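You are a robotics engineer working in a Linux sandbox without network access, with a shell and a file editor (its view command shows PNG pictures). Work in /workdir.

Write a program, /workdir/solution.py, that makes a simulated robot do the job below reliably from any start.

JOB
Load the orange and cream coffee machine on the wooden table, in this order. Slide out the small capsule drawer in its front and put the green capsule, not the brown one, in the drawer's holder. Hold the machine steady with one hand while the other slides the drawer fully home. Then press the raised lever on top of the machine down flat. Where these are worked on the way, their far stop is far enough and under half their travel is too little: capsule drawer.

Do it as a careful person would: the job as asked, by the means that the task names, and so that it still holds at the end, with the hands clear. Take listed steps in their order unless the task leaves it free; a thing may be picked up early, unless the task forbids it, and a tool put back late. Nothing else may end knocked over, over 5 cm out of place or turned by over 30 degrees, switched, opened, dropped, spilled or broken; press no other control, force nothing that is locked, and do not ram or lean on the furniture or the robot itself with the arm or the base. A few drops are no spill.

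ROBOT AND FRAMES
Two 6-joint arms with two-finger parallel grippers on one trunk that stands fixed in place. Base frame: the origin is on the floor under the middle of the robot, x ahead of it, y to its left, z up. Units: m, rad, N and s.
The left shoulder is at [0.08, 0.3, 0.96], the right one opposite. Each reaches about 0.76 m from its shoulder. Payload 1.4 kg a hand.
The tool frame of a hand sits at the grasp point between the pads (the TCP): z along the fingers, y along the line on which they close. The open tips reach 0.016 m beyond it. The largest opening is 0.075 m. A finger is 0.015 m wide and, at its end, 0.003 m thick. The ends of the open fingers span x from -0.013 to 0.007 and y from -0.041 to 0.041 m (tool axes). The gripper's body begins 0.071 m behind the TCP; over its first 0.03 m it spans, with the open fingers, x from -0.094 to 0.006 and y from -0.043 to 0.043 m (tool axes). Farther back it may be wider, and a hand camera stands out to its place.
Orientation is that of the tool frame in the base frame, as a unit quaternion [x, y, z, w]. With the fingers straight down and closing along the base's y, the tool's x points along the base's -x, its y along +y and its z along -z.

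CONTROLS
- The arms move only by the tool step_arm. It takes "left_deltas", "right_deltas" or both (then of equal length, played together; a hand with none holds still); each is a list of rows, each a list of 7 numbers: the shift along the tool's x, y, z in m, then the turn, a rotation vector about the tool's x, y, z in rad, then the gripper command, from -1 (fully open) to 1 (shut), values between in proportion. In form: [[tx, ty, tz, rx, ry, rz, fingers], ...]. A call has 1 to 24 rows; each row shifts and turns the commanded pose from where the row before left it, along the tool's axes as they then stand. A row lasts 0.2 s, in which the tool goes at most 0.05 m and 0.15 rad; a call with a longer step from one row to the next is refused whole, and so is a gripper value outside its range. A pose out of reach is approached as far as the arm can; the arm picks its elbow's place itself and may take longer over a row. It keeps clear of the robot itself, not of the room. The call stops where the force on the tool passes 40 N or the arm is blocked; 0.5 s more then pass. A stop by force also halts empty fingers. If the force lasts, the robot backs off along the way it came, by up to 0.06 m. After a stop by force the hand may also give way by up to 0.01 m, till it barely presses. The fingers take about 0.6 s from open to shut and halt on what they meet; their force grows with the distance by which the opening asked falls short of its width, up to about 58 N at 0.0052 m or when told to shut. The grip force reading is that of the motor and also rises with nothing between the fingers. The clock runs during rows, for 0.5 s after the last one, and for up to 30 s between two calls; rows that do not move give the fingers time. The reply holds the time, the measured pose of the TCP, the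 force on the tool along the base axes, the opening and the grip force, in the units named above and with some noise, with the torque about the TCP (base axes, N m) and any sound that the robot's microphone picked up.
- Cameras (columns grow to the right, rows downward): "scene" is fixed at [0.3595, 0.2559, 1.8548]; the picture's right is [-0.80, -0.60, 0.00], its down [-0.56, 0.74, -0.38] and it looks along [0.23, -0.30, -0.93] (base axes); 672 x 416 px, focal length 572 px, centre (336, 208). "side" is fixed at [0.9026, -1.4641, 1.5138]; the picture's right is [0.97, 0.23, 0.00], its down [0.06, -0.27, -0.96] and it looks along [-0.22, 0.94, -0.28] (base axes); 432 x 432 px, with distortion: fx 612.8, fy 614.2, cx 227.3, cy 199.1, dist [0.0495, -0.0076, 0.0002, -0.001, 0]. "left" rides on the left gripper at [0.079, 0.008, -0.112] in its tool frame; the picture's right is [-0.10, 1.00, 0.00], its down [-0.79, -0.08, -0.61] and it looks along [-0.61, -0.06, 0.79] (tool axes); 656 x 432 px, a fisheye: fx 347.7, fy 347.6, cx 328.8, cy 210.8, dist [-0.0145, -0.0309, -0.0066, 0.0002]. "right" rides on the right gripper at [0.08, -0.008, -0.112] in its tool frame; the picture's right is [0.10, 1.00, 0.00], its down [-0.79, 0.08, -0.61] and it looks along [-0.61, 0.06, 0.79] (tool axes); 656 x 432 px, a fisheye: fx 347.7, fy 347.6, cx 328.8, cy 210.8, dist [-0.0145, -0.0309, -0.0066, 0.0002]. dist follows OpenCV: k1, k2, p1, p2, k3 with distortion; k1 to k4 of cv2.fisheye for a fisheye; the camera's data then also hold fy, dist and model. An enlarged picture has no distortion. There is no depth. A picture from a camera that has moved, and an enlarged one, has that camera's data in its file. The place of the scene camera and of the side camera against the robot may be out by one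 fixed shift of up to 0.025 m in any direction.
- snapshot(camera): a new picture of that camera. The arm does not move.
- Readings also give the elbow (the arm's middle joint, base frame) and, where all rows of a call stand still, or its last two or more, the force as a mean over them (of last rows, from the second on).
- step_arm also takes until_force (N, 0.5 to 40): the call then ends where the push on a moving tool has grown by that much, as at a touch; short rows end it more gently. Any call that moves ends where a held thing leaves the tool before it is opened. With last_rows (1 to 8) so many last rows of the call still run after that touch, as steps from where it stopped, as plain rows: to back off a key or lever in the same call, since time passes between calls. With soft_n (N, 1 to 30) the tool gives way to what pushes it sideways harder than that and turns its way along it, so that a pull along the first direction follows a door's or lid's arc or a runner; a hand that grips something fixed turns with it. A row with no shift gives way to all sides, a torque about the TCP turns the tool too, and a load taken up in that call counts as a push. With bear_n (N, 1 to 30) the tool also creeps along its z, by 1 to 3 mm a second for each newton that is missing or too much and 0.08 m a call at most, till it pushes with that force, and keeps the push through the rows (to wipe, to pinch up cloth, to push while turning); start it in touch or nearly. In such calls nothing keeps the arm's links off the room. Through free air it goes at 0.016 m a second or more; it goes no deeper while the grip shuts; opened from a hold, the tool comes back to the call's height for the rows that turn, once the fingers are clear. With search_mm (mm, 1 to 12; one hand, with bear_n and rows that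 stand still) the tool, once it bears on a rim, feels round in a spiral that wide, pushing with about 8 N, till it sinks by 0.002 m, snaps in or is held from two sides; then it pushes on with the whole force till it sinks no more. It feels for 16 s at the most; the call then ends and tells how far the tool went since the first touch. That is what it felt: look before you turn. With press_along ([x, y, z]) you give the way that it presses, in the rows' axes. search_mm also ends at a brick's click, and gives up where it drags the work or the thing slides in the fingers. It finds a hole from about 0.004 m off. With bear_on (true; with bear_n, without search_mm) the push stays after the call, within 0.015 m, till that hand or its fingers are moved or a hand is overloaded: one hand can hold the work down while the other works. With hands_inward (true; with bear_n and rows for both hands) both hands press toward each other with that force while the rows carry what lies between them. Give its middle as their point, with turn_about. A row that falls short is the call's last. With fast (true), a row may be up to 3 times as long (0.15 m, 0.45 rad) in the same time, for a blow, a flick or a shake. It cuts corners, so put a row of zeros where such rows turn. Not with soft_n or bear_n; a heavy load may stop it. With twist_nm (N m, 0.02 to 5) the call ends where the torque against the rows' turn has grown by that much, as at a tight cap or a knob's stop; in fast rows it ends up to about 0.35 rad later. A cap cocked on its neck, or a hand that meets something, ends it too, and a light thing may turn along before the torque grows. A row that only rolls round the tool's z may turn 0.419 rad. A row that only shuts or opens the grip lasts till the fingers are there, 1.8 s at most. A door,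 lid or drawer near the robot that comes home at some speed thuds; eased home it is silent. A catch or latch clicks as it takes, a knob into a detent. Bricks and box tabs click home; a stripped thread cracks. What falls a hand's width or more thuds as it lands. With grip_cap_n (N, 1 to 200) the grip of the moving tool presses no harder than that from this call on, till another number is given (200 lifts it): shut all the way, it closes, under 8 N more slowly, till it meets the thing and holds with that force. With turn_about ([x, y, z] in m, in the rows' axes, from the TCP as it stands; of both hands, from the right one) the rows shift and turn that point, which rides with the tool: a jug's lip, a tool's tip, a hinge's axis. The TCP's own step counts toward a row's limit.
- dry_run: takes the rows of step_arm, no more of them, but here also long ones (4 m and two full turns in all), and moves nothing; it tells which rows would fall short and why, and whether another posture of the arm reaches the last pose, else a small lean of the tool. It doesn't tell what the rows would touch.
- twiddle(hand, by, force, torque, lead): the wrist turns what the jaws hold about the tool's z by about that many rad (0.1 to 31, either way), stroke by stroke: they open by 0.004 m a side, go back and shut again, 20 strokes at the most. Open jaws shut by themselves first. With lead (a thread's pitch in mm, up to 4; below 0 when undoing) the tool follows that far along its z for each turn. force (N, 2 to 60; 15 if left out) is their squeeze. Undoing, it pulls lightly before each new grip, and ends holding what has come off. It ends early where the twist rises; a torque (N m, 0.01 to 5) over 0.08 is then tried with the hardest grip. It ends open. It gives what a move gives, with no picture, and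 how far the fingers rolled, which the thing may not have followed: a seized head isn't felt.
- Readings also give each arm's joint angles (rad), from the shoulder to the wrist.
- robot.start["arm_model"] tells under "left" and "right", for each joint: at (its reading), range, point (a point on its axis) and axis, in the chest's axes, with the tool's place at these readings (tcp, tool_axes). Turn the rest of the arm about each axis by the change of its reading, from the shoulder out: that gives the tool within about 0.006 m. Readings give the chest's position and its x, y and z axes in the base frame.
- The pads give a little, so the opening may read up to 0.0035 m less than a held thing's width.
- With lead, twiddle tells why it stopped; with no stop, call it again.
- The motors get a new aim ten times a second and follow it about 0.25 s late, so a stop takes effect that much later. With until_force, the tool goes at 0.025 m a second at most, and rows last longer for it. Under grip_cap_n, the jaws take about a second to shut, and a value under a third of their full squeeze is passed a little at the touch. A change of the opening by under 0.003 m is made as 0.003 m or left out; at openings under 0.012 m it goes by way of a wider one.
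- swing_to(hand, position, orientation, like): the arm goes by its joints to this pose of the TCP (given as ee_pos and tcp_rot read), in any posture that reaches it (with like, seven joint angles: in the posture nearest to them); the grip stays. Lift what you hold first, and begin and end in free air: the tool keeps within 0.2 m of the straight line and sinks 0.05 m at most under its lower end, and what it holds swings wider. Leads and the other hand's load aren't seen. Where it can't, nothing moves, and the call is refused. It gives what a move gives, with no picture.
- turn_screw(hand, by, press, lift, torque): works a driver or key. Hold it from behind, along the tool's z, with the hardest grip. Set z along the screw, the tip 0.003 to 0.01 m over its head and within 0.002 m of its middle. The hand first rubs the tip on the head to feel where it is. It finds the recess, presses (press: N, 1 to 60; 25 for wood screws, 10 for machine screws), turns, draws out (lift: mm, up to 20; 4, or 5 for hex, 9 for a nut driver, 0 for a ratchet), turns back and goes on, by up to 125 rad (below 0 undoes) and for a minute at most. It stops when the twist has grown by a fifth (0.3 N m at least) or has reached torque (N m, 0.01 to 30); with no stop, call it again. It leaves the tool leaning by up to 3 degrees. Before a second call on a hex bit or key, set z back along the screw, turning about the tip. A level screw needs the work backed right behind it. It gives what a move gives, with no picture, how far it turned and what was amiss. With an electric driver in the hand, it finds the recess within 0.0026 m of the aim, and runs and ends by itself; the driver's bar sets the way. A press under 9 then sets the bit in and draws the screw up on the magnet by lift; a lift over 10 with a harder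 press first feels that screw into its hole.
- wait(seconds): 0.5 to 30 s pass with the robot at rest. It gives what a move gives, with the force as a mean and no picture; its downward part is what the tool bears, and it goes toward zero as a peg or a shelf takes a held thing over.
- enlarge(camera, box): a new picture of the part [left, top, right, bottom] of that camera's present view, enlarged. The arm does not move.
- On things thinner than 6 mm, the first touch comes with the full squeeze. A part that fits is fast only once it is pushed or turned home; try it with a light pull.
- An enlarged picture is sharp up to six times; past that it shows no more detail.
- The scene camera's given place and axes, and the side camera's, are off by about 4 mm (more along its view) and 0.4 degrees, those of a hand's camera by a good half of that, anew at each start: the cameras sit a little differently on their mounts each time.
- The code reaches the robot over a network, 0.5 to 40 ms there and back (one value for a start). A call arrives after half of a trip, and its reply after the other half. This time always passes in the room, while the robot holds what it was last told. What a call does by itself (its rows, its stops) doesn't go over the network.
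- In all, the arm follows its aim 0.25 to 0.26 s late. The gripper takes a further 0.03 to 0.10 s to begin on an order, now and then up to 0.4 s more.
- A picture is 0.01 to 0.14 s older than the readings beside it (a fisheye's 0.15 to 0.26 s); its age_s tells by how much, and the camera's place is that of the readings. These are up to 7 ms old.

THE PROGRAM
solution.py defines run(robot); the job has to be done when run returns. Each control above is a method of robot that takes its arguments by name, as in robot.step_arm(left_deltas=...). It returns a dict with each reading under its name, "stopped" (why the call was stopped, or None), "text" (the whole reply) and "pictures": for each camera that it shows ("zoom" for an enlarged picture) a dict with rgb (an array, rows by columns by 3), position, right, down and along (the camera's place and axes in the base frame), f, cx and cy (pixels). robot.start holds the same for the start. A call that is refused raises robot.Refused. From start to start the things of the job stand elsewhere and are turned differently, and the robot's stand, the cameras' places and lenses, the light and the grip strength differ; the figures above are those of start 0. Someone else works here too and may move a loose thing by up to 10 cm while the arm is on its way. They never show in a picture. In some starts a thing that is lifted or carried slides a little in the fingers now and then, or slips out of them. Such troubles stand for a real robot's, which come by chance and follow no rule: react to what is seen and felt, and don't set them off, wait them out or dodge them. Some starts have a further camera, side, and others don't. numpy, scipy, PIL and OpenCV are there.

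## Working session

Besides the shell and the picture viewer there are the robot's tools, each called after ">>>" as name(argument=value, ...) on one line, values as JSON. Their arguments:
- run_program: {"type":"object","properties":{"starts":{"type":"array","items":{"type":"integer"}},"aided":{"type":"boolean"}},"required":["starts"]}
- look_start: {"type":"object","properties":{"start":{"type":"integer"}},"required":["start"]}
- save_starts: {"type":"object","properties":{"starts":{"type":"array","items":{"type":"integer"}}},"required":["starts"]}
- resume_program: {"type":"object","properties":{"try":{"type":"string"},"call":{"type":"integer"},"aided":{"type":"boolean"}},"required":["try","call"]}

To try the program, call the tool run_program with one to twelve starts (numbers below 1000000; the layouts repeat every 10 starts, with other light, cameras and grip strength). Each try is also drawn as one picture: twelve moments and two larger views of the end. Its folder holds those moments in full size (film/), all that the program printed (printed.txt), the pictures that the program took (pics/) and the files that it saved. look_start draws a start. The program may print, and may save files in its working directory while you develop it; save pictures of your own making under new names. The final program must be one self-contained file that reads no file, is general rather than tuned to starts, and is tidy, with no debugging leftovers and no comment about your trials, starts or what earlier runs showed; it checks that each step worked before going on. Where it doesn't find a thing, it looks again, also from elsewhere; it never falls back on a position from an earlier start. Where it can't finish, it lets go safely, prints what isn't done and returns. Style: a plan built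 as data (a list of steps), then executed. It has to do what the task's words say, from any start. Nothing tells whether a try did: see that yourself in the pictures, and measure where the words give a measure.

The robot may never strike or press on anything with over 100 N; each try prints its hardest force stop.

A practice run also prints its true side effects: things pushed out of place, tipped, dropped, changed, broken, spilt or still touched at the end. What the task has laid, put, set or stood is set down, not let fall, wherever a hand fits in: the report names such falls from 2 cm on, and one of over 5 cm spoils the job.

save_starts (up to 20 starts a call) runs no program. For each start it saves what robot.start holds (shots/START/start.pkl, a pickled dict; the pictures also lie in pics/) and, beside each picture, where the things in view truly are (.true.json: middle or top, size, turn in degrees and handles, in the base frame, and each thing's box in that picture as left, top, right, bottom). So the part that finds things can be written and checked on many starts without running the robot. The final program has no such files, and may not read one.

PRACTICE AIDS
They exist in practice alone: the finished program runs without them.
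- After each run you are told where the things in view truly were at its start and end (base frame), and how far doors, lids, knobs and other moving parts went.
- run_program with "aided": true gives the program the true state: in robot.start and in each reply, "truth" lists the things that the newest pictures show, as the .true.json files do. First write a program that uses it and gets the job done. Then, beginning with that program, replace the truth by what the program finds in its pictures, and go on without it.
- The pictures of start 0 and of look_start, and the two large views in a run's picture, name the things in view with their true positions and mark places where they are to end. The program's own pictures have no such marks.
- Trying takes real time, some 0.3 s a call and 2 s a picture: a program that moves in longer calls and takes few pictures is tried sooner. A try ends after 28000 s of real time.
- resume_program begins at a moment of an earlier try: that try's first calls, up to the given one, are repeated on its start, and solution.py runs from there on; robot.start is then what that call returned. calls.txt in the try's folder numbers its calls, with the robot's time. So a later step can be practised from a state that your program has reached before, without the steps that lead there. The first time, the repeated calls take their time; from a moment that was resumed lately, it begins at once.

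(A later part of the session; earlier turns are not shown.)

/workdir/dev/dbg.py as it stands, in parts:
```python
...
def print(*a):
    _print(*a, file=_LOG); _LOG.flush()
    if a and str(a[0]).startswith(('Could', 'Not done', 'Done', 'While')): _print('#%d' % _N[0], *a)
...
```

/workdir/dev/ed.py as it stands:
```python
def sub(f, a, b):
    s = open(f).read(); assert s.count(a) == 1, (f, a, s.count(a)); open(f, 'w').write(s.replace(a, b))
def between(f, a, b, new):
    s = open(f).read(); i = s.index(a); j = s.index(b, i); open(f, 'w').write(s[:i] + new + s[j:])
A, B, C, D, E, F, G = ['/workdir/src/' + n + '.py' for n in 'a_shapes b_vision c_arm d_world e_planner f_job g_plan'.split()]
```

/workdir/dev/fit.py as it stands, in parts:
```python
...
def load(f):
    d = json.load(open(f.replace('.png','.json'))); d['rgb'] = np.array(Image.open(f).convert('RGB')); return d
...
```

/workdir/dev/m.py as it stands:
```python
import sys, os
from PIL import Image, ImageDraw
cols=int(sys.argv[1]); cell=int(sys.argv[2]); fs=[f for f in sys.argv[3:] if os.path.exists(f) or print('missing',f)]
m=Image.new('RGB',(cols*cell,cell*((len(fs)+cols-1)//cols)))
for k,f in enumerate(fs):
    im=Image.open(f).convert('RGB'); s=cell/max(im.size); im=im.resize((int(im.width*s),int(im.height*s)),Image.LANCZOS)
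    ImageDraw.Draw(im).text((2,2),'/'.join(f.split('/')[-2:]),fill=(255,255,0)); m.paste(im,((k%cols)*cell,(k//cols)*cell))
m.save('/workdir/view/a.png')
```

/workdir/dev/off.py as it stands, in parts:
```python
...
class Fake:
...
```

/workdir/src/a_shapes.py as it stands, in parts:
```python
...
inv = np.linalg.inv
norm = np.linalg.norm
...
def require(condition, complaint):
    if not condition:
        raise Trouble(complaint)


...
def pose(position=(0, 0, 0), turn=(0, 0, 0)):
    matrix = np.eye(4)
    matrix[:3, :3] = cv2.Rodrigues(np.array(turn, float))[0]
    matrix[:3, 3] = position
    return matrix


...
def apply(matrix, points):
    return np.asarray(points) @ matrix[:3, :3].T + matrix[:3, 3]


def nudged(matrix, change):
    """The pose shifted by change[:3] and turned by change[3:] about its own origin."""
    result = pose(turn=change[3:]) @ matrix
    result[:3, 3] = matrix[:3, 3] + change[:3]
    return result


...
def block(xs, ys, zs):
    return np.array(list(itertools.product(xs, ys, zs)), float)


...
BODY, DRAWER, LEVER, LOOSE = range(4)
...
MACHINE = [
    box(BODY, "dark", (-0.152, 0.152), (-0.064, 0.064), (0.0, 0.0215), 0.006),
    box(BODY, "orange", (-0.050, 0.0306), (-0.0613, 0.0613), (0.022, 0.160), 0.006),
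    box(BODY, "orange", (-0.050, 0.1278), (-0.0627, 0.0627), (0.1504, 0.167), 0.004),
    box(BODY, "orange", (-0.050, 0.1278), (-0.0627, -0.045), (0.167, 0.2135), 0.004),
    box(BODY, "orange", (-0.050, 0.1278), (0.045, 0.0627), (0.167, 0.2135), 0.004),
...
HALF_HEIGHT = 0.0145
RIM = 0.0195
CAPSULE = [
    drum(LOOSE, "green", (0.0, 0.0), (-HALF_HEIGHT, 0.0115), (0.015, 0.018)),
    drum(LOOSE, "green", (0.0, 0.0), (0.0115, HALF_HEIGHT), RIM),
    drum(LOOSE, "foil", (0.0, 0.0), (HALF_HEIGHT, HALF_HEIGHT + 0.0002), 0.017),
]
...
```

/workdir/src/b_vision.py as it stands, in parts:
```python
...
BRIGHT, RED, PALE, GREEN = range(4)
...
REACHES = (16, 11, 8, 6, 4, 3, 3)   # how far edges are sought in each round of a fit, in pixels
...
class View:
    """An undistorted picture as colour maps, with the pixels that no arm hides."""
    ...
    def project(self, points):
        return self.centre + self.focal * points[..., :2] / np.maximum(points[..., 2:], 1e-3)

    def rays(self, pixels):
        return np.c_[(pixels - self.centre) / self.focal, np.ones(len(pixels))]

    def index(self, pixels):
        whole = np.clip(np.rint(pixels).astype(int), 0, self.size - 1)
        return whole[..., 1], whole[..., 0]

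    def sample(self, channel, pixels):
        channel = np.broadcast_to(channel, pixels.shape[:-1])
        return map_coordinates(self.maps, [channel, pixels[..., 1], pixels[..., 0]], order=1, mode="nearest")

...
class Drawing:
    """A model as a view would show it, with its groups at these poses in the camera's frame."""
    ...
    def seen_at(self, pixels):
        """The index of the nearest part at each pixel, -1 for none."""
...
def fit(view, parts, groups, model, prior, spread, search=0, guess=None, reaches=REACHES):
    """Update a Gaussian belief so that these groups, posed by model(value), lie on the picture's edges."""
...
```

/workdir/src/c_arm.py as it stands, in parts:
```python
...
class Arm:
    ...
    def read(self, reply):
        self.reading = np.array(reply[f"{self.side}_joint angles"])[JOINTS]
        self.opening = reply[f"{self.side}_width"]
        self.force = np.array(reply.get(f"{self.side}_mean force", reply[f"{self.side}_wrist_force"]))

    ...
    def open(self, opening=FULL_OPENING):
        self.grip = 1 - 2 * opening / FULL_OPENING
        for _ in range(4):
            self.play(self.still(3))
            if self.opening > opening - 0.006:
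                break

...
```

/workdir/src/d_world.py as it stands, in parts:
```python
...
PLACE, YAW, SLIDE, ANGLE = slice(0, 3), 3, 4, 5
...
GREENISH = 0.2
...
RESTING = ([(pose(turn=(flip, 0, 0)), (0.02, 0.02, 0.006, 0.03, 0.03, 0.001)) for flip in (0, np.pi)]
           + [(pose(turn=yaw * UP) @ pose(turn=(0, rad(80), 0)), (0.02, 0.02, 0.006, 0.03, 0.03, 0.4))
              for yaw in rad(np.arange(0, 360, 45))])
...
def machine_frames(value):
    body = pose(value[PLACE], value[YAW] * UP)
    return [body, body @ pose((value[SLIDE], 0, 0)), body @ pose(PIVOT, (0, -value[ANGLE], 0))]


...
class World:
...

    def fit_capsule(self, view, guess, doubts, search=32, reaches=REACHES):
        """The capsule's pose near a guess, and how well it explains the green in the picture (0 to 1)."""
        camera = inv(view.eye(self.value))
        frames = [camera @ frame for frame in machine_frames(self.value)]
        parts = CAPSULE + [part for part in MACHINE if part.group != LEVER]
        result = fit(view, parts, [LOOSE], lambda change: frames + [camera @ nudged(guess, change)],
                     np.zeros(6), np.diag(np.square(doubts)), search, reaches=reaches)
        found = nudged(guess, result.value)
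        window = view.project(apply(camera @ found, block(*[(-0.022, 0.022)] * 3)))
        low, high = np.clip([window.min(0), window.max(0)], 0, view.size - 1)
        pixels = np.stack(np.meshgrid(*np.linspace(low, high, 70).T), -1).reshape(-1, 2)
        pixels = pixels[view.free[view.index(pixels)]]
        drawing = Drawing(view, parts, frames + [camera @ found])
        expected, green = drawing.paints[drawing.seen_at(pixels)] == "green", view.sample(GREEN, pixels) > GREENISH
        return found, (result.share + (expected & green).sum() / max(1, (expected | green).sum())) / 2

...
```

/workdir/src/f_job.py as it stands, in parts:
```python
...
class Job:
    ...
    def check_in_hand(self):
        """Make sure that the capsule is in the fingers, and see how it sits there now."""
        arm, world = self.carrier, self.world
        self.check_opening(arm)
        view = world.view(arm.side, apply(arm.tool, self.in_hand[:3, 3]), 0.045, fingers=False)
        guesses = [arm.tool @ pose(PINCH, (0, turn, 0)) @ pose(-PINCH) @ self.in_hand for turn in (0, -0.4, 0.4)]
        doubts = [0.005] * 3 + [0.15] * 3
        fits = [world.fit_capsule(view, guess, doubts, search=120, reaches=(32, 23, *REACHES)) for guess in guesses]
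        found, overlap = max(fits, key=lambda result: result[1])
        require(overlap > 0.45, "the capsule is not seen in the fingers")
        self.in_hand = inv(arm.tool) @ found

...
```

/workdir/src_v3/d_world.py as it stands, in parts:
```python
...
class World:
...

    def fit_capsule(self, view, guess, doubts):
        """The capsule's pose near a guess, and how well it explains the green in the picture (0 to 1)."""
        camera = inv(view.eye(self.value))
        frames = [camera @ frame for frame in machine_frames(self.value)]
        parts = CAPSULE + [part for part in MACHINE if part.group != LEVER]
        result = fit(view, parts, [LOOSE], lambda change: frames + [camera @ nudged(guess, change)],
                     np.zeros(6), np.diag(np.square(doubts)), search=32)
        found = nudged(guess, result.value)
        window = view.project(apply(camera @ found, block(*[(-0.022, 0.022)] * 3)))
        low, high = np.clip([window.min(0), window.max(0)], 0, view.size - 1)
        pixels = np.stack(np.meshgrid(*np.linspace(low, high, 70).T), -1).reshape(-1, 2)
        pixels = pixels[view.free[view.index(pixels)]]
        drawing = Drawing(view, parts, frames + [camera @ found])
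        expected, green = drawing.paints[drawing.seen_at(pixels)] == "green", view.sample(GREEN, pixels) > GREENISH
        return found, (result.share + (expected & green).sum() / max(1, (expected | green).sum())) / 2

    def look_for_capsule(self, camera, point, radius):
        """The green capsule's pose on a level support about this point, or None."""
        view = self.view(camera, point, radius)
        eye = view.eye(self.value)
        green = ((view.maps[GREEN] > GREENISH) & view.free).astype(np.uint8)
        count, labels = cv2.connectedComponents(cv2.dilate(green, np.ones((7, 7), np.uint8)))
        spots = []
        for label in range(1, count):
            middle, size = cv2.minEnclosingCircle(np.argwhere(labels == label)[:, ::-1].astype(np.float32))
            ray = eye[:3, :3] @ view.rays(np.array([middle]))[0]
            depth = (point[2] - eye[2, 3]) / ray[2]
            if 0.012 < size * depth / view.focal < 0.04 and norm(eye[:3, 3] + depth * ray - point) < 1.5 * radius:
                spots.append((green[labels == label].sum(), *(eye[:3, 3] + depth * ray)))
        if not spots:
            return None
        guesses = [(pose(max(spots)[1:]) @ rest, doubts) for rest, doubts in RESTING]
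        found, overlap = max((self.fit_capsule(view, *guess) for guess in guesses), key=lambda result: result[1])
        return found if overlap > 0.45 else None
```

>>> run_program(starts=[240,257,266], aided=true)

```text
start 240: the program ran to its end; ended at 322 s after 213 calls; force stops 0; side effects: none; picture: runs/025_start240/film.png
truly, at the start (base frame, m): capsule drawer middle [0.576, 0.042, 0.924], slid to 0.0 (shut 0.0, open 0.072); coffee capsule middle [0.506, -0.181, 0.764], turned -28.0 degrees; capsule holder top [0.599, 0.037, 0.924], turned -103.0 degrees; capsule coffee machine middle [0.687, 0.017, 0.871], turned -103.0 degrees; piercing lever middle [0.66, 0.023, 1.079], turned to 54.3 degrees (shut 0.0, open 55.0); crumb of crust middle [0.428, 0.244, 0.753], turned -46.0 degrees; crumb of crust middle [0.405, 0.228, 0.751], turned 22.0 degrees; crumb of crust middle [0.45, 0.224, 0.752], turned -113.0 degrees; crumb of crust middle [0.475, 0.24, 0.752], turned 180.0 degrees; coffee capsule middle [0.5, -0.24, 0.764], turned -180.0 degrees; napkin middle [0.477, 0.387, 0.751], its own corners [[0.62, 0.525, 0.751], [0.36, 0.532, 0.753], [0.345, 0.266, 0.751], [0.605, 0.259, 0.752]], 100% lying open; short coffee button middle [0.606, 0.075, 0.995], slid to -0.0 (shut 0.0, open 0.002); mandarin middle [0.708, 0.27, 0.779], turned 180.0 degrees; fruit bowl middle [0.75, 0.27, 0.779], turned -180.0 degrees; long coffee button middle [0.588, -0.001, 0.995], slid to -0.0 (shut 0.0, open 0.002); mandarin middle [0.763, 0.242, 0.778], turned 180.0 degrees
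truly, at the end (base frame, m): capsule drawer middle [0.576, 0.042, 0.924], slid to 0.0 (shut 0.0, open 0.072); coffee capsule middle [0.597, 0.037, 0.939], turned 6.0 degrees; capsule holder top [0.599, 0.036, 0.924], turned -103.0 degrees; capsule coffee machine middle [0.687, 0.016, 0.871], turned -103.0 degrees; piercing lever middle [0.621, 0.031, 1.003], turned to 0.4 degrees (shut 0.0, open 55.0); napkin middle [0.477, 0.387, 0.751], its own corners [[0.62, 0.525, 0.751], [0.36, 0.532, 0.753], [0.345, 0.266, 0.751], [0.605, 0.259, 0.752]], 100% lying open; crumb of crust middle [0.428, 0.244, 0.753], turned -46.0 degrees; crumb of crust middle [0.405, 0.228, 0.751], turned 22.0 degrees; crumb of crust middle [0.475, 0.24, 0.752], turned 180.0 degrees; coffee capsule middle [0.5, -0.241, 0.765], turned 180.0 degrees; short coffee button middle [0.605, 0.075, 0.995], slid to -0.0 (shut 0.0, open 0.002)
truly, parts that move: capsule drawer slides from 0 (shut) to 72 (open) mm: 0 at the start, 0 to 69.1 on the way, 0 at the end; piercing lever turns from 0 (shut) to 55 (open) degrees: 54.3 at the start, 0.4 to 54.4 on the way, 0.4 at the end; short coffee button slides from 0 (shut) to 2 (open) mm: -0 at the start, -0 to -0 on the way, -0 at the end; long coffee button slides from 0 (shut) to 2 (open) mm: -0 at the start, -0 to -0 on the way, -0 at the end
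#16 Could not find the coffee machine: there is no room to take the capsule.
#71 Could not pick up the green capsule: there is no room to take the capsule.
#91 Could not pick up the green capsule: there is no room to take the capsule.
#213 Done: the capsule is in, the drawer is home and the lever is flat.

start 257: the program ran to its end; ended at 418 s after 280 calls; force stops 0; side effects: none; picture: runs/025_start257/film.png
truly, at the start (base frame, m): capsule drawer middle [0.506, 0.04, 0.924], slid to 0.0 (shut 0.0, open 0.072); coffee capsule middle [0.381, -0.09, 0.764], turned -112.0 degrees; capsule holder top [0.528, 0.032, 0.924], turned -109.0 degrees; capsule coffee machine middle [0.614, 0.003, 0.871], turned -109.0 degrees; piercing lever middle [0.588, 0.012, 1.079], turned to 54.3 degrees (shut 0.0, open 55.0); coffee capsule middle [0.4, -0.24, 0.764], turned -180.0 degrees; crumb of crust middle [0.375, 0.24, 0.752], turned 180.0 degrees; napkin middle [0.377, 0.387, 0.751], its own corners [[0.52, 0.525, 0.751], [0.26, 0.532, 0.753], [0.245, 0.266, 0.751], [0.505, 0.259, 0.752]], 100% lying open; crumb of crust middle [0.328, 0.244, 0.753], turned -46.0 degrees; crumb of crust middle [0.35, 0.224, 0.752], turned -113.0 degrees; crumb of crust middle [0.305, 0.228, 0.751], turned 22.0 degrees; mandarin middle [0.608, 0.27, 0.779], turned 180.0 degrees; fruit bowl middle [0.65, 0.27, 0.779], turned -180.0 degrees; mandarin middle [0.663, 0.242, 0.778], turned 180.0 degrees; mandarin middle [0.672, 0.299, 0.779], turned -179.0 degrees; short coffee button middle [0.539, 0.07, 0.995], slid to -0.0 (shut 0.0, open 0.002)
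truly, at the end (base frame, m): capsule drawer middle [0.506, 0.04, 0.924], slid to 0.0 (shut 0.0, open 0.072); coffee capsule middle [0.528, 0.036, 0.939], turned -64.0 degrees; capsule holder top [0.528, 0.033, 0.924], turned -109.0 degrees; capsule coffee machine middle [0.614, 0.003, 0.871], turned -109.0 degrees; piercing lever middle [0.55, 0.025, 1.002], turned to 0.2 degrees (shut 0.0, open 55.0); napkin middle [0.377, 0.387, 0.751], its own corners [[0.52, 0.525, 0.751], [0.26, 0.532, 0.753], [0.245, 0.266, 0.751], [0.505, 0.259, 0.752]], 100% lying open; coffee capsule middle [0.4, -0.24, 0.764], turned -180.0 degrees; crumb of crust middle [0.328, 0.244, 0.753], turned -46.0 degrees; crumb of crust middle [0.375, 0.24, 0.752], turned 180.0 degrees; crumb of crust middle [0.305, 0.228, 0.751], turned 22.0 degrees; crumb of crust middle [0.35, 0.224, 0.752], turned -113.0 degrees; mandarin middle [0.608, 0.27, 0.779], turned 180.0 degrees; short coffee button middle [0.539, 0.07, 0.995], slid to -0.0 (shut 0.0, open 0.002); baguette middle [0.65, 0.48, 0.776], turned 180.0 degrees; fruit bowl middle [0.65, 0.27, 0.779], turned -180.0 degrees; long coffee button middle [0.514, -0.004, 0.995], slid to -0.0 (shut 0.0, open 0.002)
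truly, parts that move: capsule drawer slides from 0 (shut) to 72 (open) mm: 0 at the start, 0 to 70.5 on the way, 0 at the end; piercing lever turns from 0 (shut) to 55 (open) degrees: 54.3 at the start, 0.2 to 54.5 on the way, 0.2 at the end; short coffee button slides from 0 (shut) to 2 (open) mm: -0 at the start, -0 to -0 on the way, -0 at the end; long coffee button slides from 0 (shut) to 2 (open) mm: -0 at the start, -0 to -0 on the way, -0 at the end
placed
#280 Done: the capsule is in, the drawer is home and the lever is flat.

start 266: the program ran to its end; ended at 316 s after 213 calls; force stops 0; side effects: none; picture: runs/025_start266/film.png
truly, at the start (base frame, m): capsule drawer middle [0.528, -0.011, 0.924], slid to 0.0001 (shut 0.0, open 0.072); coffee capsule middle [0.459, -0.163, 0.764], turned -139.0 degrees; capsule holder top [0.551, -0.003, 0.924], turned -72.0 degrees; capsule coffee machine middle [0.637, 0.025, 0.871], turned -72.0 degrees; piercing lever middle [0.611, 0.016, 1.079], turned to 54.3 degrees (shut 0.0, open 55.0); coffee capsule middle [0.45, -0.24, 0.764], turned -180.0 degrees; crumb of crust middle [0.378, 0.244, 0.753], turned -46.0 degrees; crumb of crust middle [0.425, 0.24, 0.752], turned 180.0 degrees; crumb of crust middle [0.4, 0.224, 0.752], turned -113.0 degrees; crumb of crust middle [0.355, 0.228, 0.751], turned 22.0 degrees; napkin middle [0.427, 0.387, 0.751], its own corners [[0.57, 0.525, 0.751], [0.31, 0.532, 0.753], [0.295, 0.266, 0.751], [0.555, 0.259, 0.752]], 100% lying open; mandarin middle [0.658, 0.27, 0.779], turned 180.0 degrees; short coffee button middle [0.537, 0.033, 0.995], slid to -0.0 (shut 0.0, open 0.002); long coffee button middle [0.561, -0.041, 0.995], slid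 to -0.0 (shut 0.0, open 0.002); fruit bowl middle [0.7, 0.27, 0.779], turned -180.0 degrees; mandarin middle [0.713, 0.242, 0.778], turned 180.0 degrees
truly, at the end (base frame, m): capsule drawer middle [0.503, -0.024, 0.924], slid to 0.0 (shut 0.0, open 0.072); coffee capsule middle [0.522, -0.019, 0.939], turned -134.0 degrees; capsule holder top [0.526, -0.017, 0.924], turned -71.0 degrees; capsule coffee machine middle [0.611, 0.013, 0.871], turned -71.0 degrees; piercing lever middle [0.548, -0.009, 1.003], turned to 0.3 degrees (shut 0.0, open 55.0); napkin middle [0.427, 0.387, 0.751], its own corners [[0.57, 0.525, 0.751], [0.31, 0.532, 0.753], [0.295, 0.266, 0.751], [0.555, 0.259, 0.752]], 100% lying open; crumb of crust middle [0.378, 0.244, 0.753], turned -46.0 degrees; crumb of crust middle [0.355, 0.228, 0.751], turned 22.0 degrees; coffee capsule middle [0.45, -0.24, 0.764], turned -180.0 degrees; crumb of crust middle [0.4, 0.224, 0.752], turned -113.0 degrees; crumb of crust middle [0.425, 0.24, 0.752], turned 180.0 degrees; long coffee button middle [0.537, -0.054, 0.995], slid to -0.0 (shut 0.0, open 0.002); short coffee button middle [0.511, 0.02, 0.995], slid to -0.0 (shut 0.0, open 0.002); mandarin middle [0.658, 0.27, 0.779], turned 180.0 degrees
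truly, parts that move: capsule drawer slides from 0 (shut) to 72 (open) mm: 0.1 at the start, 0 to 72 on the way, 0 at the end; piercing lever turns from 0 (shut) to 55 (open) degrees: 54.3 at the start, 0.3 to 54.4 on the way, 0.3 at the end; short coffee button slides from 0 (shut) to 2 (open) mm: -0 at the start, -0 to -0 on the way, -0 at the end; long coffee button slides from 0 (shut) to 2 (open) mm: -0 at the start, -0 to -0 on the way, -0 at the end
#12 Could not find the coffee machine: the capsule is not seen where it was.
#83 Could not put the capsule in the holder: the right camera does not show the machine as expected.
#213 Done: the capsule is in, the drawer is home and the lever is flat.
```

```bash
cd /workdir; f() { grep -v "machine fit\|machine REfit\|^> clear\|^> overview\|pic scene$\|pic left$\|pic right$" | cut -c1-170; }; sed -n '1,/#16 /p' runs/025_start240/log.txt | f; echo ...; sed -n '/#6[0-9] pic scene/,/#112 /p' runs/025_start240/log.txt | f | grep -v "^  #.* t"
```

```text
> find_machine
  #1 pic scene s=0.0000 C=[0.506,-0.181,0.764]/0 M=[0.687,0.017]/-103.0/0 lev=54.3 C=[0.5,-0.24,0.764]/0
  #3 t2.6 l n7  uvz [ 447.8 -266.9  240.3] F(uvz) [-2.4  0.6  3.2] w 0.0750  
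  #4 t4.6 r n7  uvz [268.9 485.5 242.2] F(uvz) [-0.2 -2.  -0.9] w 0.0750  
> find_capsule
     capsule overlap 0.89 (next 0.33) xyz [ 0.495 -0.172  0.776] uvz [133.4 233.4  16. ] axis [0.006 0.001 1.   ]
     grasp left heading -77 (0) tilt 45 lean 45 cpu 1 clutter [[0.98, -0.13, 0.79], [0.49, -0.23, 0.79]]
> survey left
  #8 t9.5 l n13  uvz [244.3   2.5 260.5] F(uvz) [ 3.2 -2.2 -1.1] w 0.0750  
  #10 t11.0 l n3  uvz [257.4 -19.2 246.6] F(uvz) [ 2.9 -2.2 -1.8] w 0.0580  
  #11 t15.1 l n17  uvz [158.5 169.5  98.7] F(uvz) [ 7.2 -3.5  0.7] w 0.0580  
     capsule overlap 0.57 (next 0.44) xyz [ 0.493 -0.185  0.771] uvz [132.5 238.2  19.8] axis [-0.004 -0.     1.   ]
  #13 t17.0 l n3  uvz [153.4 200.5  68.3] F(uvz) [ 7.4 -4.9  0.3] w 0.0580  
     capsule overlap 0.68 (next 0.42) xyz [ 0.495 -0.192  0.769] uvz [128.8 244.2  17.3] axis [ 0.024 -0.039  0.999]
  #15 t18.8 l n2  uvz [142.6 218.7  48.6] F(uvz) [11.2 -7.  -0.1] w 0.0580  
...
> find_capsule
     capsule overlap 0.91 (next 0.35) xyz [ 0.504 -0.174  0.772] uvz [134.2 233.   16.1] axis [0.007 0.001 1.   ]
> take_capsule
     grasp left heading -62 (0) tilt 45 lean 45 cpu 1 clutter [[0.99, -0.13, 0.78], [0.5, -0.23, 0.78]]
> survey left
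     capsule overlap 0.57 (next 0.44) xyz [ 0.511 -0.179  0.773] uvz [126.3 234.9  16.3] axis [ 0.002 -0.007  1.   ]
     capsule overlap 0.71 (next 0.42) xyz [ 0.509 -0.182  0.771] uvz [126.7 239.   14.9] axis [ 0.028 -0.033  0.999]
     capsule overlap 0.59 (next 0.41) xyz [ 0.515 -0.19   0.767] uvz [119.7 245.   10.3] axis [-0.003 -0.01   1.   ]
     no grasp
!! take_capsule there is no room to take the capsule
Could not pick up the green capsule: there is no room to take the capsule.
> let_go
> find_machine
> release_machine
> find_capsule
     capsule overlap 0.90 (next 0.33) xyz [ 0.502 -0.173  0.772] uvz [134.  233.   15.3] axis [ 0.004 -0.     1.   ]
> take_capsule
     grasp left heading -77 (0) tilt 45 lean 45 cpu 1 clutter [[0.99, -0.13, 0.79], [0.5, -0.23, 0.79]]
> survey left
     capsule overlap 0.60 (next 0.42) xyz [ 0.509 -0.176  0.773] uvz [128.7 232.3  15.1] axis [-0.002 -0.009  1.   ]
     capsule overlap 0.70 (next 0.44) xyz [ 0.507 -0.182  0.77 ] uvz [129.2 238.3  12.9] axis [ 0.023 -0.043  0.999]
     capsule overlap 0.62 (next 0.43) xyz [ 0.511 -0.19   0.766] uvz [123.2 245.6   8.9] axis [-0.007 -0.013  1.   ]
     no grasp
!! take_capsule there is no room to take the capsule
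Could not pick up the green capsule: there is no room to take the capsule.
> let_go
> find_machine
> release_machine
> find_capsule
     capsule overlap 0.88 (next 0.33) xyz [ 0.503 -0.174  0.773] uvz [134.  233.   15.6] axis [0.005 0.    1.   ]
> take_capsule
     grasp left heading -47 (0) tilt 45 lean 45 cpu 1 clutter [[0.99, -0.13, 0.79], [0.5, -0.23, 0.79]]
> survey left
     capsule overlap 0.65 (next 0.45) xyz [ 0.509 -0.18   0.773] uvz [126.8 237.   15.6] axis [-0.    -0.006  1.   ]
     capsule overlap 0.73 (next 0.44) xyz [ 0.512 -0.179  0.771] uvz [124.6 234.8  14.5] axis [ 0.024 -0.021  0.999]
```

```bash
cd /workdir; f() { grep -v "machine REfit\|^> clear\|^> overview\|pic scene$\|pic left$\|pic right$" | cut -c1-170; }; sed -n '1,/#12 /p' runs/025_start266/log.txt | f; echo ...; sed -n '/#7[0-9] /,/#96 /p' runs/025_start266/log.txt | f; grep -n " M=" runs/025_start266/log.txt | cut -c1-120
```

```text
> find_machine
  #1 pic scene s=0.0001 C=[0.459,-0.163,0.764]/0 M=[0.637,0.025]/-72.0/0 lev=54.3 C=[0.45,-0.24,0.764]/0
     machine fit n 113 share 0.77 s -0.0002 lev 54.3 corr [28.1 -0.6 80. ]
     machine fit n 113 share 0.78 s -0.0001 lev 54.2 corr [ -0.3   0.6 -18.3]
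     machine fit n 115 share 0.79 s -0.0002 lev 54.2 corr [11.9  0.6 30.6]
  #3 t2.6 l n7  uvz [ 196.9 -432.9  230.2] F(uvz) [-2.3  1.4  0.1] w 0.0750  
  #4 t4.8 r n7  uvz [436.6 301.9 228.8] F(uvz) [-1.1  2.9  1.5] w 0.0750  
     machine fit n 114 share 0.78 s -0.0002 lev 54.1 corr [-0.   0.1 -0.2]
> find_capsule
     capsule overlap 0.83 (next 0.46) xyz [ 0.449 -0.152  0.783] uvz [225.6 122.8  12.1] axis [0.003 0.001 1.   ]
     grasp right heading 51 (0) tilt 45 lean 45 cpu 1 clutter [[0.93, -0.14, 0.8], [0.44, -0.23, 0.8]]
> survey right
  #8 t10.2 r n14  uvz [246.2  -3.3 259.9] F(uvz) [ 4.4  2.  -2.2] w 0.0750  
     machine fit n 127 share 0.69 s 0.0002 lev 54.2 corr [15.6 -0.2 -3.4]
  #10 t11.7 r n3  uvz [255.4  -5.8 262.6] F(uvz) [ 2.6  1.6 -1.5] w 0.0580  
  #11 t14.0 r n9  uvz [280.4 150.5  93.4] F(uvz) [ 3.9 -0.7  1.2] w 0.0580  
...
  #70 t98.3 r n12  uvz [264.7  40.   41.9] F(uvz) [3.7 1.2 1.3] w 0.0577  
     capsule overlap 0.69 (next 0.41) xyz [ 0.422 -0.087  0.766] uvz [236.9  40.8   9.4] axis [ 0.006 -0.002  1.   ]
  #72 t101.0 r n4  uvz [241.6  41.9  25.3] F(uvz) [4.2 0.7 2.5] w 0.0577  
  #73 t101.9 r n2  uvz [240.9  39.4  24.3] F(uvz) [-1.  -0.8  2.1] w 0.0577  
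  #74 t102.8 r n2  uvz [245.   41.8  21.3] F(uvz) [-1.  -0.5  0.2] w 0.0577  
  #75 t103.7 r n2  uvz [243.1  40.8  22.5] F(uvz) [2.7 0.6 0.8] w 0.0577  
     settled [-0.4 -0.3  0.8]
  #76 t105.8 r n2 {'grip_cap_n': 12} uvz [242.4  40.1  23.2] F(uvz) [1.7 0.8 0.1] w 0.0381  
  #77 t106.7 r n2 {'grip_cap_n': 12} uvz [242.4  40.1  23.2] F(uvz) [1.3 0.9 0.1] w 0.0381  
  #78 t109.0 r n9  uvz [290.2  46.4  57.6] F(uvz) [-10.1  -0.7  -6.4] w 0.0381  
  #79 pic right C=[0.379,-0.111,0.796]/4 M=[0.622,0.018]/-71.0/0
     capsule overlap 0.67 (next 0.46) xyz [ 0.379 -0.108  0.799] uvz [284.4  47.3  43.2] axis [-0.032 -0.028  0.999]
     in hand [ 5.1 -0.1 14.6] [-0.681  0.    -0.732]
     capsule overlap 0.68 (next 0.62) xyz [ 0.379 -0.107  0.799] uvz [284.3  47.2  43.1] axis [-0.036 -0.014  0.999]
     in hand [ 5.1 -0.1 14.7] [-0.685 -0.014 -0.729]
> set_capsule
  #81 t114.7 r n19  uvz [168.4  -1.5 284.4] F(uvz) [-4.6 -2.   1.7] w 0.0381  
  #82 pic right s=0.0660 C=[0.477,-0.02,1.023]/1 M=[0.611,0.013]/-71.0/0
     capsule overlap 0.65 (next 0.62) xyz [ 0.482 -0.024  1.027] uvz [161.3  -1.4 270.4] axis [ 0.052 -0.011  0.999]
     in hand [ 5.2 -0.4 14.8] [-0.686  0.022 -0.727]
     machine fit n 16 share 0.11 s 0.0700 lev 54.0 corr [ -2.5 -18.9   9.8]
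!! set_capsule the right camera does not show the machine as expected
Could not put the capsule in the holder: the right camera does not show the machine as expected.
> let_go
  #84 t117.3 r n2 {'grip_cap_n': 12} uvz [168.4  -1.5 284.4] F(uvz) [-5.2 -2.2  1.9] w 0.0381  
> set_down
  #85 t121.7 r n17  uvz [ 232.  -198.5   66. ] F(uvz) [3.1 2.6 1. ] w 0.0381  
  #86 t124.6 r n12  uvz [ 206.1 -215.6   37.1] F(uvz) [1.2 0.1 1.6] w 0.0381  
  #87 t125.9 r n3  uvz [ 206.2 -215.6   36.7] F(uvz) [-0.6 -0.7  1.7] w 0.0583  
  #88 t127.8 r n7  uvz [ 252.2 -179.9   89.9] F(uvz) [-3.  -3.2 -1.7] w 0.0583  
  #89 t129.1 r n3  uvz [ 252.6 -179.7   90.2] F(uvz) [-3.6 -3.1 -1.6] w 0.0750  
  #90 t130.1 r n2  uvz [ 253.  -180.6   89.5] F(uvz) [-0.5 -1.4 -0.5] w 0.0750  
  #91 t131.0 l n2  uvz [ 206.  -442.2  239.6] F(uvz) [ 1.1 -0.8 -0.4] w 0.0750  
  #92 t135.4 r n19  uvz [442.8 288.9 239.8] F(uvz) [ 1.1 -1.1 -3. ] w 0.0750  
> find_machine
  #93 pic scene C=[0.368,0.165,0.765]/0
     machine fit n 98 share 0.70 s 0.0704 lev 54.0 corr [12.8  9.9 41.7]
     machine fit n 102 share 0.73 s 0.0705 lev 54.1 corr [-2.7 -1.2 -6.6]
     machine fit n 100 share 0.71 s 0.0704 lev 54.0 corr [13.3 -2.6 41.6]
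     machine fit n 109 share 0.83 s 0.0643 lev 54.0 corr [ 0.1 -0.1 -0.1]
> release_machine
2:  #1 pic scene s=0.0001 C=[0.459,-0.163,0.764]/0 M=[0.637,0.025]/-72.0/0 lev=54.3 C=[0.45,-0.24,0.764]/0
139:  #79 pic right C=[0.379,-0.111,0.796]/4 M=[0.622,0.018]/-71.0/0
147:  #82 pic right s=0.0660 C=[0.477,-0.02,1.023]/1 M=[0.611,0.013]/-71.0/0
```

```bash
cd /workdir; grep -A1 "pic left" runs/025_start240/log.txt | grep -B1 "capsule overlap" | grep -o "#[0-9]*" | head -9 | tr '\n' ' '; sed -n '/#5[0-9] pic scene/,/#70 /p' runs/025_start266/log.txt | grep "grasp\|capsule\|^  #.* t" | cut -c1-150;  python3 dev/m.py 4 300 runs/025_start240/v0{12,14,16,71}_c.jpg runs/025_start266/v0{71,79}_c.jpg runs/025_start266/p082.jpg runs/025_start266/p012.jpg
```

```text
#12 #14 #16 #67 #69 #71 #87 #89 #91 > find_capsule
     capsule overlap 0.84 (next 0.45) xyz [ 0.458 -0.162  0.768] uvz [225.8 123.1  12. ] axis [0.002 0.001 1.   ]
> take_capsule
     grasp right heading -11 (0) tilt 45 lean 45 cpu 1 clutter [[0.94, -0.15, 0.79], [0.45, -0.24, 0.79]]
  #59 t79.0 r n12  uvz [312.1   2.4 254.1] F(uvz) [ 2.6  1.5 -1.6] w 0.0747  
  #61 t80.9 r n3  uvz [310.8   3.1 253.9] F(uvz) [ 2.   1.9 -1.9] w 0.0577  
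  #62 t83.1 r n8  uvz [282.2  94.6  83.6] F(uvz) [ 1.4 -0.5  1. ] w 0.0577  
     capsule overlap 0.77 (next 0.46) xyz [ 0.455 -0.164  0.763] uvz [228.7 124.2   6.3] axis [ 0.011 -0.005  1.   ]
  #64 t84.8 r n3  uvz [258.9 103.8  59. ] F(uvz) [ 2.1 -0.6  2.2] w 0.0577  
     capsule overlap 0.69 (next 0.41) xyz [ 0.424 -0.09   0.763] uvz [236.6  43.8   7. ] axis [0.006 0.007 1.   ]
     grasp right heading 15 (0) tilt 45 lean 45 cpu 0 clutter [[0.94, -0.15, 0.79], [0.45, -0.24, 0.79]]
  #66 t88.2 r n9  uvz [300.8  42.9  75.5] F(uvz) [1.5 0.1 1.9] w 0.0577  
     capsule overlap 0.74 (next 0.44) xyz [ 0.425 -0.086  0.767] uvz [234.5  40.5  10.3] axis [0.022 0.006 1.   ]
  #68 t89.9 r n3  uvz [272.6  37.1  62.9] F(uvz) [2.  0.7 2.5] w 0.0577  
     capsule overlap 0.72 (next 0.41) xyz [ 0.426 -0.087  0.767] uvz [233.2  41.6  10.9] axis [0.024 0.005 1.   ]
  #70 t98.3 r n12  uvz [264.7  40.   41.9] F(uvz) [3.7 1.2 1.3] w 0.0577  
```

View /workdir/view/a.png

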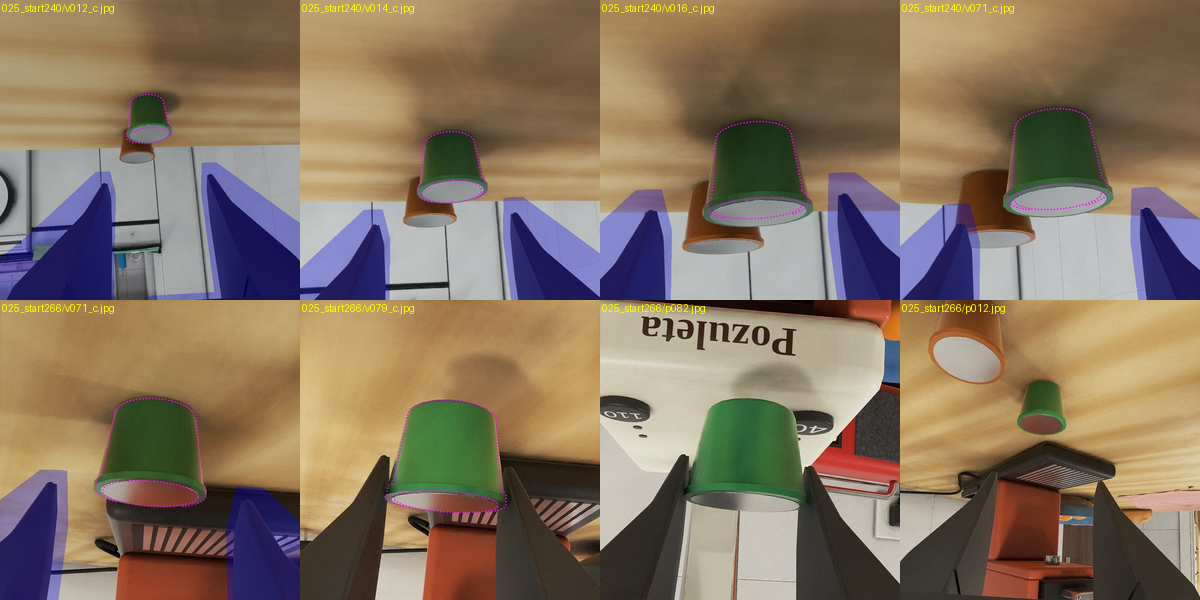

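```bash
cd /workdir; cp src/d_world.py /tmp/d_old.py; python3 - <<'E'
exec(open('dev/ed.py').read())
s=open(D).read(); s=s[:s.index('    def fit_capsule(')]+'''    def fit_capsule(self, view, guess, doubts):
        """The capsule's pose near a guess, and how well it explains the picture (0 to 1)."""
        camera = inv(view.eye(self.value))
        frames = [camera @ frame for frame in machine_frames(self.value)]
        parts = CAPSULE + [part for part in MACHINE if part.group != LEVER]
        size = min(view.focal * RIM / norm((camera @ guess)[:3, 3]), 140)
        reaches = [reach for reach in (32, 23) if reach < 0.4 * size] + list(REACHES)
        result = fit(view, parts, [LOOSE], lambda change: frames + [camera @ nudged(guess, change)],
                     np.zeros(6), np.diag(np.square(doubts)), max(32, int(size)), reaches=reaches)
        found = nudged(guess, result.value)
        window = view.project(apply(camera @ found, block(*[(-0.022, 0.022)] * 3)))
        low, high = np.clip([window.min(0), window.max(0)], 0, view.size - 1)
        pixels = np.stack(np.meshgrid(*np.linspace(low, high, 70).T), -1).reshape(-1, 2)
        pixels = pixels[view.free[view.index(pixels)]]
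        drawing = Drawing(view, parts, frames + [camera @ found])
        expected, green = drawing.paints[drawing.seen_at(pixels)] == "green", view.sample(GREEN, pixels) > GREENISH
        return found, (result.share + (expected & green).sum() / max(1, (expected | green).sum())) / 2

    def best_capsule(self, view, guesses):
        """The capsule's pose from the best of these (guess, doubts), also tried nearer and farther; or None."""
        def best_of(trials):
            return max(((*self.fit_capsule(view, *trial), trial[1]) for trial in trials), key=lambda result: result[1])

        found, _, doubts = best_of(guesses)
        sight = found[:3, 3] - view.eye(self.value)[:3, 3]
        steps = (0, -0.008, 0.008) if norm(sight) < 0.4 else (0,)
        found, overlap, _ = best_of((pose(step * sight / norm(sight)) @ found, doubts) for step in steps)
        return found if overlap > 0.45 else None

    def look_for_capsule(self, camera, point, radius):
        """The green capsule's pose on a level support about this point, or None."""
        view = self.view(camera, point, radius)
        eye = view.eye(self.value)
        green = ((view.maps[GREEN] > GREENISH) & view.free).astype(np.uint8)
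        count, labels = cv2.connectedComponents(cv2.dilate(green, np.ones((7, 7), np.uint8)))
        spots = []
        for label in range(1, count):
            middle, size = cv2.minEnclosingCircle(np.argwhere(labels == label)[:, ::-1].astype(np.float32))
            ray = eye[:3, :3] @ view.rays(np.array([middle]))[0]
            by_level, by_size = (point[2] - eye[2, 3]) / ray[2], 0.0225 * view.focal / size
            weight = 1 / (1 + (0.1 * by_size * ray[2] / 0.008) ** 2)
            place = eye[:3, 3] + ray * (weight * by_size + (1 - weight) * by_level)
            if 0.5 < by_level / by_size < 1.8 and norm(place - point) < 1.5 * radius:
                spots.append((green[labels == label].sum(), *place))
        if not spots:
            return None
        return self.best_capsule(view, [(pose(max(spots)[1:]) @ rest, doubts) for rest, doubts in RESTING])
'''
open(D,'w').write(s)
between(F,"        doubts = [0.005] * 3","        self.in_hand = inv(arm.tool) @ found",'''        found = world.best_capsule(view, [(guess, [0.005] * 3 + [0.15] * 3) for guess in guesses])
        require(found is not None, "the capsule is not seen in the fingers")
''')
E
cat > dev/t14.py <<'E'
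exec(open('/workdir/dev/off.py').read())
import re, multiprocessing as mp
New=World; ns=dict(globals()); exec(open('/tmp/d_old.py').read(),ns); Old=ns['World']
def one(d):
    L=open(d+'/log.txt').read(); ih=[int(x) for x in re.findall(r'#(\d+) pic [lr].*\n.*capsule overlap.*\n +in hand',L)]
    ns=[int(x) for x in re.findall(r'#(\d+) pic [lr].*\n.*capsule overlap',L)]; out=[]
    for _,n,pic,free,fr,_ in [s for s in pickle.load(open(d+'/fits.pkl','rb')) if s[0]=='c' and s[1] in ns and s[1] not in ih]:
        cap=inv(fr[0])@fr[3]
        if cap[2,3]>0.06: continue
        v=View(pic); v.free=np.unpackbits(free)[:v.free.size].reshape(v.free.shape).astype(bool); row=[]; rng=np.random.default_rng(n)
        errs=[np.zeros(6)]+[np.r_[0,0,z,rng.normal(0,0.02,3)] for z in (-0.008,0.008)]
        for W in (Old,New):
            w=W(Fake(0)); w.value[SLIDE]=0.07; w.view=lambda *a,**k:v
            for e in errs:
                eye=nudged(inv(fr[0]),e); v.eye=lambda value:eye; t=time.process_time()
                f=w.look_for_capsule('left',np.r_[cap[:2,3],HALF_HEIGHT],0.06); t=time.process_time()-t
                row.append((np.nan,np.nan,t) if f is None else (norm((inv(eye)@f)[:3,3])*1e3,norm(f[:3,2]-cap[:3,2])>0.5,t))
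        out.append((d[-12:],n,np.array(row)))
    return out
if __name__=='__main__':
    r=sum(mp.Pool().map(one,sorted(glob.glob('/workdir/runs/02[1345]_start*'))),[]); X=np.array([x[2] for x in r]); ref=np.nanmedian(X[:,3:,0],axis=1)
    for name,s in (('old',np.s_[:3]),('new',np.s_[3:])):
        e=X[:,s,0]-ref[:,None]; print(name,len(X),'none',np.isnan(e).sum(),'flip',np.nansum(X[:,s,1]),'spread',np.nanpercentile(np.nanmax(e,1)-np.nanmin(e,1),[50,80,90,97,100]),'bias',np.nanmedian(e,0),'cpu %.1f'%X[:,s,2].mean())
    for (d,n,x),f in zip(r,ref):
        if not np.ptp(x[3:,0])<5 or '240' in d and n<20: print(d,n,round(f),(x[:,0]-f).round(0))
E
time python3 dev/t14.py
```

```text
old 130 none 29 flip 37.0 spread [15.285 34.362 49.227 56.074 75.994] bias [-0.116 -3.2    4.706] cpu 0.9
new 130 none 1 flip 9.0 spread [ 0.566  4.4   11.226 22.076 34.763] bias [ 0.    -0.033  0.   ] cpu 1.3
021_start198 46 226 [-1. -5.  2.  0. -5.  0.]
023_start121 46 231 [ 1. -4.  0.  0.  7. -0.]
023_start121 77 229 [ -0. -38.  17.   0. -30.   0.]
023_start121 109 227 [-36. -41.   0.   1. -29.   0.]
023_start121 113 233 [  1. -48.  28.   1. -33.   0.]
023_start121 136 232 [ -8. -17.   3.   0. -17.   8.]
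023_start121 138 189 [ -2. -12.   5.   0.  -2.   9.]
023_start121 140 170 [-1. -7. 19.  0. -8.  0.]
023_start132 44 235 [-1. nan -1.  0. nan -0.]
023_start132 125 227 [ -7. -20.   0.   0. -11.   0.]
023_start132 127 189 [  1. -11.   5.   8.  -9.   0.]
023_start132 129 192 [ -4. -14.  -3.   0.   0.  -5.]
023_start132 151 217 [ 2. -9.  7. -3.  0.  7.]
023_start154 83 293 [-2. nan  1. -1.  0.  5.]
024_start200 94 225 [ -4. -14.   1.   4. -14.   0.]
024_start211 48 229 [-0. -3. 10.  0.  7. -0.]
024_start211 112 223 [ 3.  7.  4. -1.  7.  0.]
024_start228 113 227 [ 1. -3.  4.  2. -4.  0.]
025_start240 12 235 [ 4. -0. 36.  0. -1. 21.]
025_start240 14 202 [ 0. -2.  0.  0. -2.  0.]
025_start240 16 175 [26.  0. nan  2. -0.  0.]
025_start240 87 225 [ 0. -3. 23.  0. -2.  5.]
025_start257 12 245 [-1. -4. 39.  0. -2. 13.]
025_start257 16 252 [-0. -3. 48.  0. -2. 12.]
025_start257 78 386 [ -2. -17.  13.   0. -12.   0.]
025_start257 117 222 [-1. -3. 12.  0. -4.  2.]
025_start257 175 220 [ 9. -3. 53.  0. -2. 11.]
025_start266 63 222 [-0. -5.  1.  1. -4.  0.]
025_start266 103 233 [ 1. nan 31.  0. -2. 11.]
real	7m32.972s
user	14m21.733s
sys	0m5.354s
```

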